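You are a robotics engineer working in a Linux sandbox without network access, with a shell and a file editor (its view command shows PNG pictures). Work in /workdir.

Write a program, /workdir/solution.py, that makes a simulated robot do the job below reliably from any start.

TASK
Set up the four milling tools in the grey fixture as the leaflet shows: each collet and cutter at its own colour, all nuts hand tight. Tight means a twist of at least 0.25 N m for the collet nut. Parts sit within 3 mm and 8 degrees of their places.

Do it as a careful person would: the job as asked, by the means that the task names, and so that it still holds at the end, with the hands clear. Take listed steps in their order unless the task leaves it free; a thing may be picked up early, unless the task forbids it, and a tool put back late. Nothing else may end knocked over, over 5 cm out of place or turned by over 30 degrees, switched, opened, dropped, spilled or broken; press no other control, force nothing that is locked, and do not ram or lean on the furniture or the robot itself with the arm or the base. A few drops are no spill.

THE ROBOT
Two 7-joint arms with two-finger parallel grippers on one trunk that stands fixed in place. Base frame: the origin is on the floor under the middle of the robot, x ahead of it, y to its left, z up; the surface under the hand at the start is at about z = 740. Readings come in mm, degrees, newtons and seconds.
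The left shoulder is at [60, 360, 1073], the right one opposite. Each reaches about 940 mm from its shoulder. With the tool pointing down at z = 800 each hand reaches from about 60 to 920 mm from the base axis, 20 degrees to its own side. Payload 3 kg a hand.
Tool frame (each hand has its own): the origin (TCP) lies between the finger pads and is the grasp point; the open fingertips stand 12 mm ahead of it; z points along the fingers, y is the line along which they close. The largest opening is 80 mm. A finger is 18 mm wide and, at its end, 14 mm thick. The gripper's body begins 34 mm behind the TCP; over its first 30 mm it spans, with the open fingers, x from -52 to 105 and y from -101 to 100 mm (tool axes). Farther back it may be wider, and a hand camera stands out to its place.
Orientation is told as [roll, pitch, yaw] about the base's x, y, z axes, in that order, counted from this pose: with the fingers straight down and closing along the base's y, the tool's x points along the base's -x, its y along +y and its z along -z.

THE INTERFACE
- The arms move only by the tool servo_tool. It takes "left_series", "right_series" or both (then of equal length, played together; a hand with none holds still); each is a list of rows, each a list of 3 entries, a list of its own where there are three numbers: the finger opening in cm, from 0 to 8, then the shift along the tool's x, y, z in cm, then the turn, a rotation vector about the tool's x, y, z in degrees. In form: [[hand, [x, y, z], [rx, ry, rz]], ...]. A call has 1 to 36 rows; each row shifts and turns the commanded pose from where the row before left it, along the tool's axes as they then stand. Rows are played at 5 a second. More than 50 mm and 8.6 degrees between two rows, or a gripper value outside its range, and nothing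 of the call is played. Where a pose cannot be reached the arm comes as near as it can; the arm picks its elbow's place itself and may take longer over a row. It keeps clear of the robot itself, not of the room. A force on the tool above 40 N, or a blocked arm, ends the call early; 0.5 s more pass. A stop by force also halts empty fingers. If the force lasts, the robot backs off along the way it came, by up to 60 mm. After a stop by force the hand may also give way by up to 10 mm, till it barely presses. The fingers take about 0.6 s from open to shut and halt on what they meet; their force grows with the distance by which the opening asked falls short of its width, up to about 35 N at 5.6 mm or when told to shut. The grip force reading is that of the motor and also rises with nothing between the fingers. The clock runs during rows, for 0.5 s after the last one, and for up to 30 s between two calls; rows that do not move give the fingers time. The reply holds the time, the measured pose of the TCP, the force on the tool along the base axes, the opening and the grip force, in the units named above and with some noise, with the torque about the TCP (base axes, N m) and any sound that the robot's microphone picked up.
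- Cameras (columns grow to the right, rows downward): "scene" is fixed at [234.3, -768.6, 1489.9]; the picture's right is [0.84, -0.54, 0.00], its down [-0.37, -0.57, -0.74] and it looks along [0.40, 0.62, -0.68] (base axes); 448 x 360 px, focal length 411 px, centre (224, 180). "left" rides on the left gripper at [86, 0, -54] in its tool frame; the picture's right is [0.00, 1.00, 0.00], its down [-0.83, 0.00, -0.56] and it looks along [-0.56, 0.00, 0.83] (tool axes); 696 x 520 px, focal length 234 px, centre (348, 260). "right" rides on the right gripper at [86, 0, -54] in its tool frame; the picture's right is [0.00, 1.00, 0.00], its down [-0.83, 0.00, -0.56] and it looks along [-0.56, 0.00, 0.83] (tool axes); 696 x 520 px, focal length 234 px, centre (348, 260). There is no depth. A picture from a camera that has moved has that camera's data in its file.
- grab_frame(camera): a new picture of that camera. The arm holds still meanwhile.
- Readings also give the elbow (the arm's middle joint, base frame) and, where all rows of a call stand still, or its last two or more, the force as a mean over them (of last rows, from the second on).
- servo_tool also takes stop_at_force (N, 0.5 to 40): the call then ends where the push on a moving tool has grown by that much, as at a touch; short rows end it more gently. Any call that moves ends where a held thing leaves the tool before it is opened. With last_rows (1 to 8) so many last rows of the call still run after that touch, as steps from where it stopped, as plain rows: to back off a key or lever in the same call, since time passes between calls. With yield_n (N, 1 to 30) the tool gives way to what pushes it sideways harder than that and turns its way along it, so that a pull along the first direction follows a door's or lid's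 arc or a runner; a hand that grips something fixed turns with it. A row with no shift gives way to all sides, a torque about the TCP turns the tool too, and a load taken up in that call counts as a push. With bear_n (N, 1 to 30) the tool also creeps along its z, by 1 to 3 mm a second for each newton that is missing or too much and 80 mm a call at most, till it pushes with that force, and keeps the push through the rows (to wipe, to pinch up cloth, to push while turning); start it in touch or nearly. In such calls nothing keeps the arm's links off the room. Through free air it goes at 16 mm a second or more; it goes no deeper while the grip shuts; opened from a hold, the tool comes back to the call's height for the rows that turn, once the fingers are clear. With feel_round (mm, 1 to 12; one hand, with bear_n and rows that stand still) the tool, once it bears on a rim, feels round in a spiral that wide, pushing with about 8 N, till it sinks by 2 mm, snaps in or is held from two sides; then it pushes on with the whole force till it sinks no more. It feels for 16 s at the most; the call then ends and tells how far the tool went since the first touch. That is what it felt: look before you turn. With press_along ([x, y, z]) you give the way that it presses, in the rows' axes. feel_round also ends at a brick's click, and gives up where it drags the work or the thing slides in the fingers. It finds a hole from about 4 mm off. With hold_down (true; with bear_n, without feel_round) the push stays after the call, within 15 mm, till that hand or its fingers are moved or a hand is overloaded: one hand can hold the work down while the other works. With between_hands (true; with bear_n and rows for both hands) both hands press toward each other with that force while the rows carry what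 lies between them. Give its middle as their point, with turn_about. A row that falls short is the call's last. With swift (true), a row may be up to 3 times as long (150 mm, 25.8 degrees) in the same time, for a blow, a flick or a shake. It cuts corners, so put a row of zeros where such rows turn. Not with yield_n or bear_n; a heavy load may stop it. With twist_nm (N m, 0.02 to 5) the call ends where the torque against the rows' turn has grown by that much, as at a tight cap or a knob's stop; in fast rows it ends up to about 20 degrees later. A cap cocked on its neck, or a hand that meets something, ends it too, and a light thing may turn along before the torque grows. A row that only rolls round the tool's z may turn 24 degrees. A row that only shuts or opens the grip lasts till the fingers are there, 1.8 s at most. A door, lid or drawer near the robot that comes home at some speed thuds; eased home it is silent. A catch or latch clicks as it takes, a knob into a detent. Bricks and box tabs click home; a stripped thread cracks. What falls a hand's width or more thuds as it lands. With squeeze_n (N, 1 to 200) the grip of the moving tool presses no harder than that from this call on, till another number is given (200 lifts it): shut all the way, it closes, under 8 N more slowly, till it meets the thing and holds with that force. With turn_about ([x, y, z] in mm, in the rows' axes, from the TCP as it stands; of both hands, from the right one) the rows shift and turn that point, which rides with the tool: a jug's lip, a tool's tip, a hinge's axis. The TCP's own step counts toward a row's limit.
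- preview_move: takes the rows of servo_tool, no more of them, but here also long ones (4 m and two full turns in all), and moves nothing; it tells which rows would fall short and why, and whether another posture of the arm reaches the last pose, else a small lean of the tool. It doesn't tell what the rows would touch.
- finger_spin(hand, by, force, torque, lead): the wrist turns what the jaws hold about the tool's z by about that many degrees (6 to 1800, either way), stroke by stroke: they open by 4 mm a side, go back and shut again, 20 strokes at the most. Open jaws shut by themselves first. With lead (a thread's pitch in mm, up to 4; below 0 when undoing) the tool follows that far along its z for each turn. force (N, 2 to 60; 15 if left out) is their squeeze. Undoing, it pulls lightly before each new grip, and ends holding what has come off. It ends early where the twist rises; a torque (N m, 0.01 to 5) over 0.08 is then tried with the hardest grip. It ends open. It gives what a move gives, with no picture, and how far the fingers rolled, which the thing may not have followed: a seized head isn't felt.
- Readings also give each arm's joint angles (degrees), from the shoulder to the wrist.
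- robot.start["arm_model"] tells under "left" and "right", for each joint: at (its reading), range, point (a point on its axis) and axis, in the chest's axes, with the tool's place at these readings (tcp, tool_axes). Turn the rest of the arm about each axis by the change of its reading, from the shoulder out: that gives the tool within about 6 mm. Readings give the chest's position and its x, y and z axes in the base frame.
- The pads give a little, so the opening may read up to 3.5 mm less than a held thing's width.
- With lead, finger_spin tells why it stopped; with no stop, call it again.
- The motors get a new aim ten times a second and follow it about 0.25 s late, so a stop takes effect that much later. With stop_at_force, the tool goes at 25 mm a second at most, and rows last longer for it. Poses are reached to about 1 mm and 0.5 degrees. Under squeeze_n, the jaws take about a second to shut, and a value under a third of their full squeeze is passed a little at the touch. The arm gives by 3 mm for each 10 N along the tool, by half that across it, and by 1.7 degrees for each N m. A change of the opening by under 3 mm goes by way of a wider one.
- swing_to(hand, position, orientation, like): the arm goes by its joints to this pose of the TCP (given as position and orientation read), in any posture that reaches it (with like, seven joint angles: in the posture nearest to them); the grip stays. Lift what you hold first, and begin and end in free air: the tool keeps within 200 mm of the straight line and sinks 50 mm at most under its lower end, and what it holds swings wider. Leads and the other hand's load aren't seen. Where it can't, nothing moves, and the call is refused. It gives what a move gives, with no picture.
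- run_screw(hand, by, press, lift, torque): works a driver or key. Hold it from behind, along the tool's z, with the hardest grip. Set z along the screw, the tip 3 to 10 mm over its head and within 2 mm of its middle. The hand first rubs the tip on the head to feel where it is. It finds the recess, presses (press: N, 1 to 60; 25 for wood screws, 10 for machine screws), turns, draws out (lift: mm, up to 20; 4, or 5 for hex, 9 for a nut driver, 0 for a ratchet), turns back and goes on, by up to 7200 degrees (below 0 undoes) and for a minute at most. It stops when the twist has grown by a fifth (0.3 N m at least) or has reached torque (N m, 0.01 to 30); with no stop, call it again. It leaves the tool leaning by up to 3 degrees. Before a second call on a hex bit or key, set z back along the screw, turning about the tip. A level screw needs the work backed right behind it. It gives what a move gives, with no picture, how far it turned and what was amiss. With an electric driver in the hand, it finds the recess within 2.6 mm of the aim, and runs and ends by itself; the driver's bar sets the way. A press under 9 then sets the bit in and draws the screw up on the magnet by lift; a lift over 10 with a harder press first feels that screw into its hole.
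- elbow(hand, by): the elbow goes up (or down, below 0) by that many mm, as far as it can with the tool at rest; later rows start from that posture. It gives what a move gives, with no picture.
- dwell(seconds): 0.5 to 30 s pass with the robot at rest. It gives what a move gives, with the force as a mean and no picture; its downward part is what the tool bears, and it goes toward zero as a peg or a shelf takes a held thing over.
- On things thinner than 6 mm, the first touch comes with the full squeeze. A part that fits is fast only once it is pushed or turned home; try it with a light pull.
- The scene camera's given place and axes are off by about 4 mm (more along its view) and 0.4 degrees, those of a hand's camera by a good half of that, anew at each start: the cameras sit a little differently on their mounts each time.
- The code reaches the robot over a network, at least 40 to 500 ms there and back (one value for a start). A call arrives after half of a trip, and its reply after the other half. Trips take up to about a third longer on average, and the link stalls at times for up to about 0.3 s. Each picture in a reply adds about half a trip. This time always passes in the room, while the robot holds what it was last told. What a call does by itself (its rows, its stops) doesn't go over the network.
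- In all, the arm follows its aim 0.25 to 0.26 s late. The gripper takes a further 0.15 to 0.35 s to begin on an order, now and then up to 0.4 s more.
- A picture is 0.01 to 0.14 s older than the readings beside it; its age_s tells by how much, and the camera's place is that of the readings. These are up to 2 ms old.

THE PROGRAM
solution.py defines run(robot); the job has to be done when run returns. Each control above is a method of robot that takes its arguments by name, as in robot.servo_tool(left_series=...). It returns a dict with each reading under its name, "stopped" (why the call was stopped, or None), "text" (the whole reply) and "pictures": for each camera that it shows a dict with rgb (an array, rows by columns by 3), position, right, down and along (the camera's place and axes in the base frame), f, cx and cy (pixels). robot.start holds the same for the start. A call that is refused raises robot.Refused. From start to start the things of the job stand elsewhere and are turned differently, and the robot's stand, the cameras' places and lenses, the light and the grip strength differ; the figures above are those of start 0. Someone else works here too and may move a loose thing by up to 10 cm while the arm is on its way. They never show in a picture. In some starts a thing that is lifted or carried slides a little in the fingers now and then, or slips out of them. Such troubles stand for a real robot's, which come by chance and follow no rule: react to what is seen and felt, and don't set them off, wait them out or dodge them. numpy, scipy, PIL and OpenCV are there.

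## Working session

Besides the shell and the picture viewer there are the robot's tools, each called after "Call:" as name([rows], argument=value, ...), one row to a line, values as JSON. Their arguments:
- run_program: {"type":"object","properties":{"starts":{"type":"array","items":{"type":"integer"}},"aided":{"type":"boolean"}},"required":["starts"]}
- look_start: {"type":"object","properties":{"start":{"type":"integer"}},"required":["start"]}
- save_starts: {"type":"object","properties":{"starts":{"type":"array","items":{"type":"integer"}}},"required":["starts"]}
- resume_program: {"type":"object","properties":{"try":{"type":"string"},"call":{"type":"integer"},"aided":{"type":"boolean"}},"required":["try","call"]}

Start 0 reads:
t: 0.0
left_position: [650.4, 226.9, 1028.2]
left_orientation: [0.0, 0.0, 0.0]
left_contact_force: [0.3, -0.5, 0.1]
left_torque: [-0.02, 0.01, 0.02]
left_gripper_width: 80.0
left_grasp_force: 0.1
left_joint angles: [8.5, 12.0, 4.4, 109.4, -1.1, 58.6, 13.4]
left_elbow: [202.9, 328.7, 1362.9]
right_position: [493.6, -168.8, 1090.1]
right_orientation: [0.0, 0.0, -0.1]
right_contact_force: [-0.5, 0.1, 0.4]
right_torque: [0.02, 0.01, -0.02]
right_gripper_width: 80.0
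right_grasp_force: 0.1
right_joint angles: [15.4, -13.5, 8.0, 130.6, 2.1, 62.8, 22.2]
right_elbow: [63.3, -347.1, 1401.3]
chest position: [0.0, 0.0, 1073.0]
chest axes: [[1.0, -0.0004, 0.0], [0.0004, 1.0, 0.0], [0.0, 0.0, 1.0]]
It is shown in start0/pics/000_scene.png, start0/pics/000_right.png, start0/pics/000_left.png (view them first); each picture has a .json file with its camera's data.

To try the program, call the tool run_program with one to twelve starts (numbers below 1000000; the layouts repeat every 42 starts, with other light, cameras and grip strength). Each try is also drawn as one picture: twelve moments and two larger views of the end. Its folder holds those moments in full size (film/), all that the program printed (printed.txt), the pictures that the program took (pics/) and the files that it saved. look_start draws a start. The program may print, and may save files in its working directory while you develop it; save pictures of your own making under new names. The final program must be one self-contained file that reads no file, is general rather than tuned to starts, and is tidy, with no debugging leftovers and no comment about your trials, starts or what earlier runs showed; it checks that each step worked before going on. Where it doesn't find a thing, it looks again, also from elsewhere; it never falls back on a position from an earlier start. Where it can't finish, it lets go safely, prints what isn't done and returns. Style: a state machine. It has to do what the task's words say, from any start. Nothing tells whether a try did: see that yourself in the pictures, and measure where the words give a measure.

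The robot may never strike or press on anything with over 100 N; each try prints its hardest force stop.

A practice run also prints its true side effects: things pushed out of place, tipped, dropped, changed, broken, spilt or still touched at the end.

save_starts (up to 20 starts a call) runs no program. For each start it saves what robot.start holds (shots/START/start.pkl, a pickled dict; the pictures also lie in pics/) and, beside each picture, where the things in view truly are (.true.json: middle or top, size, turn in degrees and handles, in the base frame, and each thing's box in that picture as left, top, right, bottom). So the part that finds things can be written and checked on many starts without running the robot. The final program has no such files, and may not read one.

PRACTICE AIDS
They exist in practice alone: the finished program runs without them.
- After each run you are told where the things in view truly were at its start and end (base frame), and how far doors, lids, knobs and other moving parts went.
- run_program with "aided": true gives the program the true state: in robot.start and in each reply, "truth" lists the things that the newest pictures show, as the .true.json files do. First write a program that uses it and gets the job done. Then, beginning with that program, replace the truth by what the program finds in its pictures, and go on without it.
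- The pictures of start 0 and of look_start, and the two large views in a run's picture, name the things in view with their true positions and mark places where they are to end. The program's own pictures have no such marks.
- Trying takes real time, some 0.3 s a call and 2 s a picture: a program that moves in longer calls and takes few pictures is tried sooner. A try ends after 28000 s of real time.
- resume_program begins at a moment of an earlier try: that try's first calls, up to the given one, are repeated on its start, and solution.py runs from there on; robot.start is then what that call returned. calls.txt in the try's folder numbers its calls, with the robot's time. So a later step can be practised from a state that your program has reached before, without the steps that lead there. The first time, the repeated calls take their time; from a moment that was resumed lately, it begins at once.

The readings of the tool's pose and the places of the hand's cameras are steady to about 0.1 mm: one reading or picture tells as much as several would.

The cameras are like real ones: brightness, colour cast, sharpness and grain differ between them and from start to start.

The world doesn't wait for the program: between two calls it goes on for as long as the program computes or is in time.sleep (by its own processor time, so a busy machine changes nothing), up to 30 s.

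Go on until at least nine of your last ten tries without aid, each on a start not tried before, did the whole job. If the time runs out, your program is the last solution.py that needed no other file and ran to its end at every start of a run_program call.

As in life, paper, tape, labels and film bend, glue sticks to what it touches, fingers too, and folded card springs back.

```bash
cd /workdir; ls -laR . | head -50; cat start0/pics/*.json; nproc; free -g; python3 -c "import numpy, scipy, cv2, PIL; print(numpy.__version__, scipy.__version__, cv2.__version__, PIL.__version__)"
```

```text
.:
total 16
drwxr-xr-x  4 agent agent 4096 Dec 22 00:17 .
drwxr-xr-x 22 root  root  4096 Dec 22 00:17 ..
drwxr-xr-x  2 agent agent 4096 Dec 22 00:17 pics
drwxr-xr-x  3 agent agent 4096 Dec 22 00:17 start0

./pics:
total 8
drwxr-xr-x 2 agent agent 4096 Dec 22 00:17 .
drwxr-xr-x 4 agent agent 4096 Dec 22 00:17 ..

./start0:
total 12
drwxr-xr-x 3 agent agent 4096 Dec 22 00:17 .
drwxr-xr-x 4 agent agent 4096 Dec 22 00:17 ..
drwxr-xr-x 2 agent agent 4096 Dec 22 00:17 pics

./start0/pics:
total 1080
drwxr-xr-x 2 agent agent   4096 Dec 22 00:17 .
drwxr-xr-x 3 agent agent   4096 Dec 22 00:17 ..
-rw-r--r-- 1 agent agent    189 Jan  1  1970 000_left.json
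-rw-r--r-- 1 agent agent 424889 Jan  1  1970 000_left.png
-rw-r--r-- 1 agent agent    193 Jan  1  1970 000_right.json
-rw-r--r-- 1 agent agent 409424 Jan  1  1970 000_right.png
-rw-r--r-- 1 agent agent    197 Jan  1  1970 000_scene.json
-rw-r--r-- 1 agent agent 249795 Jan  1  1970 000_scene.png
{"position": [565.2, 227.8, 1082.7], "right": [0.0007, 1.0, 0.0], "down": [0.8264, -0.0006, 0.563], "along": [0.563, -0.0004, -0.8264], "f": 233.7, "cx": 348.0, "cy": 260.0, "age_s": 0.131}{"position": [408.0, -169.7, 1144.7], "right": [0.0011, 1.0, -0.0], "down": [0.8266, -0.0009, 0.5629], "along": [0.5629, -0.0006, -0.8266], "f": 233.7, "cx": 348.0, "cy": 260.0, "age_s": 0.131}{"position": [234.3, -768.6, 1489.9], "right": [0.8415, -0.5402, 0.0], "down": [-0.3658, -0.5698, -0.7359], "along": [0.3975, 0.6192, -0.6771], "f": 410.9, "cx": 224.0, "cy": 180.0, "age_s": 0.113}2
               total        used        free      shared  buff/cache   available
Mem:               3           0           3           0           0           3
Swap:              0           0           0
2.3.5 1.16.1 4.12.0 12.3.0
```

View /workdir/start0/pics/000_scene.png

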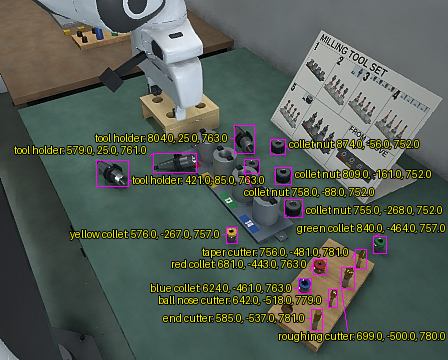

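View /workdir/start0/pics/000_right.png

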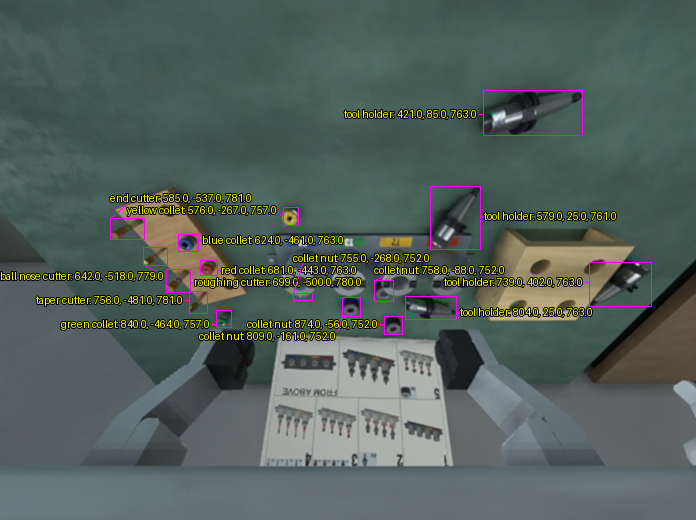

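View /workdir/start0/pics/000_left.png

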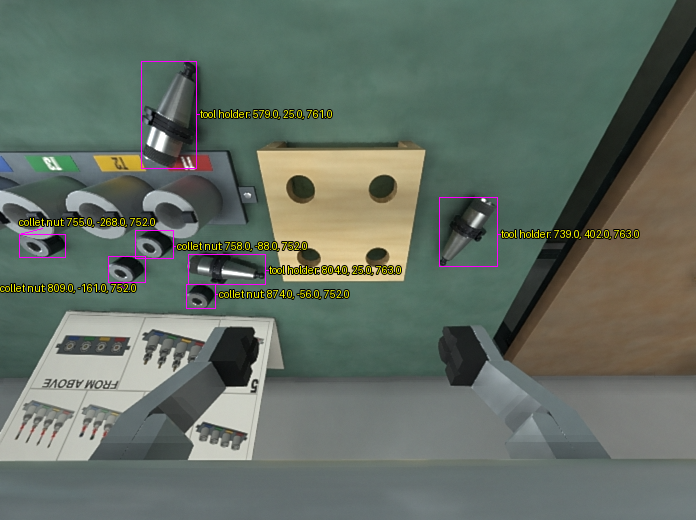

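Call:
save_starts(starts=[0,1,2,3,4,5,6,7,8,9,10,11,12,13,14,15,16,17,18,19])

```text
shots/0: start.pkl, pics/000_scene.true.json, pics/000_right.true.json, pics/000_left.true.json
shots/1: start.pkl, pics/000_scene.true.json, pics/000_right.true.json, pics/000_left.true.json
shots/2: start.pkl, pics/000_scene.true.json, pics/000_right.true.json, pics/000_left.true.json
shots/3: start.pkl, pics/000_scene.true.json, pics/000_right.true.json, pics/000_left.true.json
shots/4: start.pkl, pics/000_scene.true.json, pics/000_right.true.json, pics/000_left.true.json
shots/5: start.pkl, pics/000_scene.true.json, pics/000_right.true.json, pics/000_left.true.json
shots/6: start.pkl, pics/000_scene.true.json, pics/000_right.true.json, pics/000_left.true.json
shots/7: start.pkl, pics/000_scene.true.json, pics/000_right.true.json, pics/000_left.true.json
shots/8: start.pkl, pics/000_scene.true.json, pics/000_right.true.json, pics/000_left.true.json
shots/9: start.pkl, pics/000_scene.true.json, pics/000_right.true.json, pics/000_left.true.json
shots/10: start.pkl, pics/000_scene.true.json, pics/000_right.true.json, pics/000_left.true.json
shots/11: start.pkl, pics/000_scene.true.json, pics/000_right.true.json, pics/000_left.true.json
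shots/12: start.pkl, pics/000_scene.true.json, pics/000_right.true.json, pics/000_left.true.json
shots/13: start.pkl, pics/000_scene.true.json, pics/000_right.true.json, pics/000_left.true.json
shots/14: start.pkl, pics/000_scene.true.json, pics/000_right.true.json, pics/000_left.true.json
shots/15: start.pkl, pics/000_scene.true.json, pics/000_right.true.json, pics/000_left.true.json
shots/16: start.pkl, pics/000_scene.true.json, pics/000_right.true.json, pics/000_left.true.json
shots/17: start.pkl, pics/000_scene.true.json, pics/000_right.true.json, pics/000_left.true.json
shots/18: start.pkl, pics/000_scene.true.json, pics/000_right.true.json, pics/000_left.true.json
shots/19: start.pkl, pics/000_scene.true.json, pics/000_right.true.json, pics/000_left.true.json
```

Call:
look_start(start=1)

```text
t: 0.0
left_position: [545.5, 217.0, 1096.4]
left_orientation: [0.0, 0.0, 0.0]
left_contact_force: [0.3, -0.4, 0.6]
left_torque: [-0.02, -0.06, 0.02]
left_gripper_width: 80.1
left_grasp_force: 0.1
left_joint angles: [9.4, -8.3, 6.7, 124.2, 1.1, 64.0, 15.5]
left_elbow: [96.1, 344.7, 1399.7]
right_position: [453.8, -252.1, 1088.7]
right_orientation: [0.0, 0.0, -0.1]
right_contact_force: [-0.6, -0.7, -0.6]
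right_torque: [0.01, 0.0, -0.01]
right_gripper_width: 80.2
right_grasp_force: 0.0
right_joint angles: [9.0, -25.3, 5.8, 141.8, 2.8, 63.5, 13.0]
right_elbow: [-3.0, -362.4, 1392.5]
chest position: [0.1, 0.0, 1073.0]
chest axes: [[1.0, -0.0004, 0.0], [0.0004, 1.0, 0.0], [0.0, 0.0, 1.0]]
pictures: runs/002_start1/pics/000_scene.png, runs/002_start1/pics/000_right.png, runs/002_start1/pics/000_left.png
```

```bash
cd /workdir; ls -R shots/0 runs; cat shots/0/pics/000_scene.true.json; echo; cat shots/0/pics/000_right.true.json; echo; python3 -c "
import pickle
d=pickle.load(open('shots/0/start.pkl','rb'))
for k,v in d.items():
    if k!='pictures': print(k,':',v)
for k,v in d['pictures'].items(): print(k,{a:(b if a!='rgb' else b.shape) for a,b in v.items()})
"
```

```text
runs:
002_start1

runs/002_start1:
pics

runs/002_start1/pics:
000_left.json
000_left.png
000_right.json
000_right.png
000_scene.json
000_scene.png

shots/0:
pics
start.pkl

shots/0/pics:
000_left.json
000_left.png
000_left.true.json
000_right.json
000_right.png
000_right.true.json
000_scene.json
000_scene.png
000_scene.true.json
{"time_s": 0.0, "things": [{"name": "tool holder", "centre": [739.0, 402.0, 763.0], "size": [46.0, 49.0, 116.0], "yaw": 160.0, "tilt": 90, "foot_top_z": [740.0, 786.0]}, {"name": "red collet", "centre": [681.0, -443.0, 763.0], "size": [24.0, 23.0, 34.0], "yaw": -162.0, "tilt": 0, "foot_top_z": [746.0, 780.0], "box": [313, 259, 326, 274]}, {"name": "ball nose cutter", "centre": [642.0, -518.0, 779.0], "size": [12.0, 12.0, 66.0], "yaw": -162.0, "tilt": 0, "foot_top_z": [746.0, 812.0], "box": [328, 289, 337, 307]}, {"name": "tool holder", "centre": [804.0, 25.0, 763.0], "size": [46.0, 49.0, 116.0], "yaw": -103.0, "tilt": 90, "foot_top_z": [740.0, 786.0], "box": [234, 125, 254, 153]},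 {"name": "yellow collet", "centre": [576.0, -267.0, 757.0], "size": [24.0, 23.0, 34.0], "yaw": -173.0, "tilt": 0, "foot_top_z": [740.0, 774.0], "box": [226, 227, 237, 243]}, {"name": "taper cutter", "centre": [756.0, -481.0, 781.0], "size": [14.0, 14.0, 71.0], "yaw": -162.0, "tilt": 0, "foot_top_z": [746.0, 817.0], "box": [355, 249, 366, 268]}, {"name": "tool holder", "centre": [421.0, 85.0, 763.0], "size": [46.0, 49.0, 116.0], "yaw": -75.0, "tilt": 90, "foot_top_z": [740.0, 786.0], "box": [96, 160, 128, 186]}, {"name": "green collet", "centre": [840.0, -464.0, 757.0], "size": [24.0, 23.0, 34.0], "yaw": -177.0, "tilt": 0, "foot_top_z": [740.0, 774.0], "box": [373, 236, 386, 253]}, {"name": "end cutter", "centre": [585.0, -537.0, 781.0], "size": [12.0, 12.0, 70.0], "yaw": -162.0, "tilt": 0, "foot_top_z": [746.0, 816.0], "box": [311, 309, 322, 330]}, {"name": "tool holder", "centre": [579.0, 25.0, 761.0], "size": [46.0, 49.0, 116.0], "yaw": -32.0, "tilt": 74, "foot_top_z": [723.0, 799.0], "box": [153, 153, 196, 172]}, {"name": "blue collet", "centre": [624.0, -461.0, 763.0], "size": [24.0, 23.0, 34.0], "yaw": -162.0, "tilt": 0, "foot_top_z": [746.0, 780.0], "box": [298, 278, 311, 293]}, {"name": "roughing cutter", "centre": [699.0, -500.0, 780.0], "size": [16.0, 16.0, 68.0], "yaw": -162.0, "tilt": 0, "foot_top_z": [746.0, 814.0], "box": [341, 267, 354, 288]}, {"name": "collet nut", "centre": [874.0, -56.0, 752.0], "size": [42.0, 42.0, 25.0], "yaw": -69.0, "tilt": 0, "foot_top_z": [740.0, 765.0], "box": [270, 139, 285, 154]}, {"name": "collet nut", "centre": [758.0, -88.0, 752.0], "size": [42.0, 42.0, 25.0], "yaw": -76.0, "tilt": 0, "foot_top_z": [740.0, 765.0], "box": [244, 159, 259, 173]}, {"name": "collet nut", "centre": [809.0, -161.0, 752.0], "size": [42.0, 42.0, 25.0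], "yaw": 143.0, "tilt": 0, "foot_top_z": [740.0, 765.0], "box": [275, 167, 291, 184]}, {"name": "collet nut", "centre": [755.0, -268.0, 752.0], "size": [42.0, 42.0, 25.0], "yaw": -112.0, "tilt": 0, "foot_top_z": [740.0, 765.0], "box": [284, 199, 302, 217]}]}
{"time_s": 0.0, "things": [{"name": "tool holder", "centre": [739.0, 402.0, 763.0], "size": [46.0, 49.0, 116.0], "yaw": 160.0, "tilt": 90, "foot_top_z": [740.0, 786.0], "box": [589, 262, 651, 306]}, {"name": "red collet", "centre": [681.0, -443.0, 763.0], "size": [24.0, 23.0, 34.0], "yaw": -162.0, "tilt": 0, "foot_top_z": [746.0, 780.0], "box": [200, 260, 217, 275]}, {"name": "ball nose cutter", "centre": [642.0, -518.0, 779.0], "size": [12.0, 12.0, 66.0], "yaw": -162.0, "tilt": 0, "foot_top_z": [746.0, 812.0], "box": [143, 247, 167, 265]}, {"name": "tool holder", "centre": [804.0, 25.0, 763.0], "size": [46.0, 49.0, 116.0], "yaw": -103.0, "tilt": 90, "foot_top_z": [740.0, 786.0], "box": [405, 296, 456, 319]}, {"name": "yellow collet", "centre": [576.0, -267.0, 757.0], "size": [24.0, 23.0, 34.0], "yaw": -173.0, "tilt": 0, "foot_top_z": [740.0, 774.0], "box": [283, 207, 298, 225]}, {"name": "taper cutter", "centre": [756.0, -481.0, 781.0], "size": [14.0, 14.0, 71.0], "yaw": -162.0, "tilt": 0, "foot_top_z": [746.0, 817.0], "box": [189, 291, 207, 313]}, {"name": "tool holder", "centre": [421.0, 85.0, 763.0], "size": [46.0, 49.0, 116.0], "yaw": -75.0, "tilt": 90, "foot_top_z": [740.0, 786.0], "box": [483, 90, 582, 135]}, {"name": "green collet", "centre": [840.0, -464.0, 757.0], "size": [24.0, 23.0, 34.0], "yaw": -177.0, "tilt": 0, "foot_top_z": [740.0, 774.0], "box": [216, 310, 231, 327]}, {"name": "end cutter", "centre": [585.0, -537.0, 781.0], "size": [12.0, 12.0, 70.0], "yaw": -162.0, "tilt": 0, "foot_top_z": [746.0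, 816.0], "box": [110, 218, 144, 239]}, {"name": "tool holder", "centre": [579.0, 25.0, 761.0], "size": [46.0, 49.0, 116.0], "yaw": -32.0, "tilt": 74, "foot_top_z": [723.0, 799.0], "box": [430, 186, 480, 249]}, {"name": "blue collet", "centre": [624.0, -461.0, 763.0], "size": [24.0, 23.0, 34.0], "yaw": -162.0, "tilt": 0, "foot_top_z": [746.0, 780.0], "box": [178, 234, 198, 251]}, {"name": "roughing cutter", "centre": [699.0, -500.0, 780.0], "size": [16.0, 16.0, 68.0], "yaw": -162.0, "tilt": 0, "foot_top_z": [746.0, 814.0], "box": [166, 269, 190, 292]}, {"name": "collet nut", "centre": [874.0, -56.0, 752.0], "size": [42.0, 42.0, 25.0], "yaw": -69.0, "tilt": 0, "foot_top_z": [740.0, 765.0], "box": [384, 316, 402, 334]}, {"name": "collet nut", "centre": [758.0, -88.0, 752.0], "size": [42.0, 42.0, 25.0], "yaw": -76.0, "tilt": 0, "foot_top_z": [740.0, 765.0], "box": [374, 280, 393, 301]}, {"name": "collet nut", "centre": [809.0, -161.0, 752.0], "size": [42.0, 42.0, 25.0], "yaw": 143.0, "tilt": 0, "foot_top_z": [740.0, 765.0], "box": [342, 297, 360, 316]}, {"name": "collet nut", "centre": [755.0, -268.0, 752.0], "size": [42.0, 42.0, 25.0], "yaw": -112.0, "tilt": 0, "foot_top_z": [740.0, 765.0], "box": [293, 293, 312, 300]}]}
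stopped : None
text : t: 0.0
left_position: [650.4, 226.9, 1028.2]
left_orientation: [0.0, 0.0, 0.0]
left_contact_force: [0.3, -0.5, 0.1]
left_torque: [-0.02, 0.01, 0.02]
left_gripper_width: 80.0
left_grasp_force: 0.1
left_joint angles: [8.5, 12.0, 4.4, 109.4, -1.1, 58.6, 13.4]
left_elbow: [202.9, 328.7, 1362.9]
right_position: [493.6, -168.8, 1090.1]
right_orientation: [0.0, 0.0, -0.1]
right_contact_force: [-0.5, 0.1, 0.4]
right_torque: [0.02, 0.01, -0.02]
right_gripper_width: 80.0
right_grasp_force: 0.1
right_joint angles: [15.4, -13.5, 8.0, 130.6, 2.1, 62.8, 22.2]
right_elbow: [63.3, -347.1, 1401.3]
chest position: [0.0, 0.0, 1073.0]
chest axes: [[1.0, -0.0004, 0.0], [0.0004, 1.0, 0.0], [0.0, 0.0, 1.0]]
t : 0.0
left_position : [650.4, 226.9, 1028.2]
left_orientation : [0.0, 0.0, 0.0]
left_contact_force : [0.3, -0.5, 0.1]
left_torque : [-0.02, 0.01, 0.02]
left_gripper_width : 80.0
left_grasp_force : 0.1
left_joint angles : [8.5, 12.0, 4.4, 109.4, -1.1, 58.6, 13.4]
left_elbow : [202.9, 328.7, 1362.9]
right_position : [493.6, -168.8, 1090.1]
right_orientation : [0.0, 0.0, -0.1]
right_contact_force : [-0.5, 0.1, 0.4]
right_torque : [0.02, 0.01, -0.02]
right_gripper_width : 80.0
right_grasp_force : 0.1
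right_joint angles : [15.4, -13.5, 8.0, 130.6, 2.1, 62.8, 22.2]
right_elbow : [63.3, -347.1, 1401.3]
chest position : [0.0, 0.0, 1073.0]
chest axes : [[1.0, -0.0004, 0.0], [0.0004, 1.0, 0.0], [0.0, 0.0, 1.0]]
arm_model : {'left': {'at': [8.51, 12.03, 4.44, 109.43, -1.09, 58.57, 13.4], 'range': [[-164.0, 164.0], [-99.0, 99.0], [-164.0, 164.0], [6.0, 174.0], [-164.0, 164.0], [-33.0, 179.0], [-209.0, 119.0]], 'point': [[60.0, 360.0, 0.0], [60.0, 360.0, 0.0], [125.2, 350.3, 309.1], [203.8, 332.0, 291.9], [564.7, 247.6, 162.1], [564.7, 247.6, 162.1], [650.3, 227.1, 55.1]], 'axis': [[0.0, 0.0, -1.0], [0.1479, 0.989, 0.0], [-0.2062, 0.0308, -0.978], [0.2224, 0.9748, -0.0162], [-0.83, 0.198, 0.5214], [0.232, 0.9727, 0.0], [0.0, 0.0, 1.0]], 'slides': [False, False, False, False, False, False, False], 'tcp': [650.3, 227.1, -44.9], 'tool_axes': [[-1.0, 0.0003, 0.0], [0.0003, 1.0, 0.0], [0.0, 0.0, -1.0]]}, 'right': {'at': [15.35, -13.55, 7.96, 130.64, 2.1, 62.79, 22.17], 'range': [[-164.0, 164.0], [-99.0, 99.0], [-164.0, 164.0], [6.0, 174.0], [-164.0, 164.0], [-33.0, 179.0], [-209.0, 119.0]], 'point': [[60.0, -360.0, 0.0], [60.0, -360.0, 0.0], [-11.4, -379.6, 307.2], [62.2, -347.5, 326.3], [412.3, -201.8, 224.2], [412.3, -201.8, 224.2], [493.8, -168.7, 117.2]], 'axis': [[0.0, 0.0, 1.0], [-0.2648, 0.9643, 0.0], [-0.2259, -0.062, 0.9722], [-0.3921, 0.9194, -0.0324], [0.8238, 0.3352, -0.4571], [-0.3768, 0.9263, 0.0001], [0.0001, 0.0001, -1.0]], 'slides': [False, False, False, False, False, False, False], 'tcp': [493.8, -168.6, 17.2], 'tool_axes': [[-1.0, 0.0005, -0.0001], [0.0005, 1.0, 0.0001], [0.0001, 0.0001, -1.0]]}}
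scene {'position': array([ 234.3, -768.6, 1489.9]), 'right': array([ 0.8415, -0.5402,  0.    ]), 'down': array([-0.3658, -0.5698, -0.7359]), 'along': array([ 0.3975,  0.6192, -0.6771]), 'f': 410.9, 'cx': 224.0, 'cy': 180.0, 'age_s': 0.113, 'rgb': (360, 448, 3)}
right {'position': array([ 408. , -169.7, 1144.7]), 'right': array([ 0.0011,  1.    , -0.    ]), 'down': array([ 0.8266, -0.0009,  0.5629]), 'along': array([ 5.629e-01, -6.000e-04, -8.266e-01]), 'f': 233.7, 'cx': 348.0, 'cy': 260.0, 'age_s': 0.131, 'rgb': (520, 696, 3)}
left {'position': array([ 565.2,  227.8, 1082.7]), 'right': array([7.e-04, 1.e+00, 0.e+00]), 'down': array([ 8.264e-01, -6.000e-04,  5.630e-01]), 'along': array([ 5.630e-01, -4.000e-04, -8.264e-01]), 'f': 233.7, 'cx': 348.0, 'cy': 260.0, 'age_s': 0.131, 'rgb': (520, 696, 3)}
```

View /workdir/runs/002_start1/pics/000_scene.png

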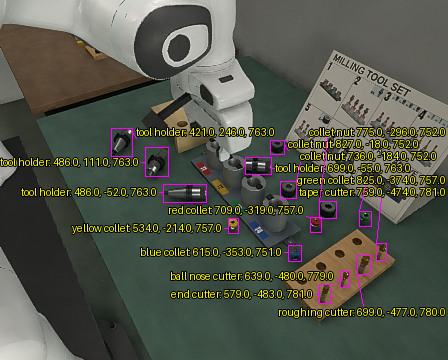

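Call:
save_starts(starts=[20,21,22,23,24,25,26,27,28,29,30,31,32,33,34,35,36,37,38,39])

```text
shots/20: start.pkl, pics/000_scene.true.json, pics/000_right.true.json, pics/000_left.true.json
shots/21: start.pkl, pics/000_scene.true.json, pics/000_right.true.json, pics/000_left.true.json
shots/22: start.pkl, pics/000_scene.true.json, pics/000_right.true.json, pics/000_left.true.json
shots/23: start.pkl, pics/000_scene.true.json, pics/000_right.true.json, pics/000_left.true.json
shots/24: start.pkl, pics/000_scene.true.json, pics/000_right.true.json, pics/000_left.true.json
shots/25: start.pkl, pics/000_scene.true.json, pics/000_right.true.json, pics/000_left.true.json
shots/26: start.pkl, pics/000_scene.true.json, pics/000_right.true.json, pics/000_left.true.json
shots/27: start.pkl, pics/000_scene.true.json, pics/000_right.true.json, pics/000_left.true.json
shots/28: start.pkl, pics/000_scene.true.json, pics/000_right.true.json, pics/000_left.true.json
shots/29: start.pkl, pics/000_scene.true.json, pics/000_right.true.json, pics/000_left.true.json
shots/30: start.pkl, pics/000_scene.true.json, pics/000_right.true.json, pics/000_left.true.json
shots/31: start.pkl, pics/000_scene.true.json, pics/000_right.true.json, pics/000_left.true.json
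shots/32: start.pkl, pics/000_scene.true.json, pics/000_right.true.json, pics/000_left.true.json
shots/33: start.pkl, pics/000_scene.true.json, pics/000_right.true.json, pics/000_left.true.json
shots/34: start.pkl, pics/000_scene.true.json, pics/000_right.true.json, pics/000_left.true.json
shots/35: start.pkl, pics/000_scene.true.json, pics/000_right.true.json, pics/000_left.true.json
shots/36: start.pkl, pics/000_scene.true.json, pics/000_right.true.json, pics/000_left.true.json
shots/37: start.pkl, pics/000_scene.true.json, pics/000_right.true.json, pics/000_left.true.json
shots/38: start.pkl, pics/000_scene.true.json, pics/000_right.true.json, pics/000_left.true.json
shots/39: start.pkl, pics/000_scene.true.json, pics/000_right.true.json, pics/000_left.true.json
```

Call:
save_starts(starts=[40,41,42,43,84])

```text
shots/40: start.pkl, pics/000_scene.true.json, pics/000_right.true.json, pics/000_left.true.json
shots/41: start.pkl, pics/000_scene.true.json, pics/000_right.true.json, pics/000_left.true.json
shots/42: start.pkl, pics/000_scene.true.json, pics/000_right.true.json, pics/000_left.true.json
shots/43: start.pkl, pics/000_scene.true.json, pics/000_right.true.json, pics/000_left.true.json
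shots/84: start.pkl, pics/000_scene.true.json, pics/000_right.true.json, pics/000_left.true.json
```

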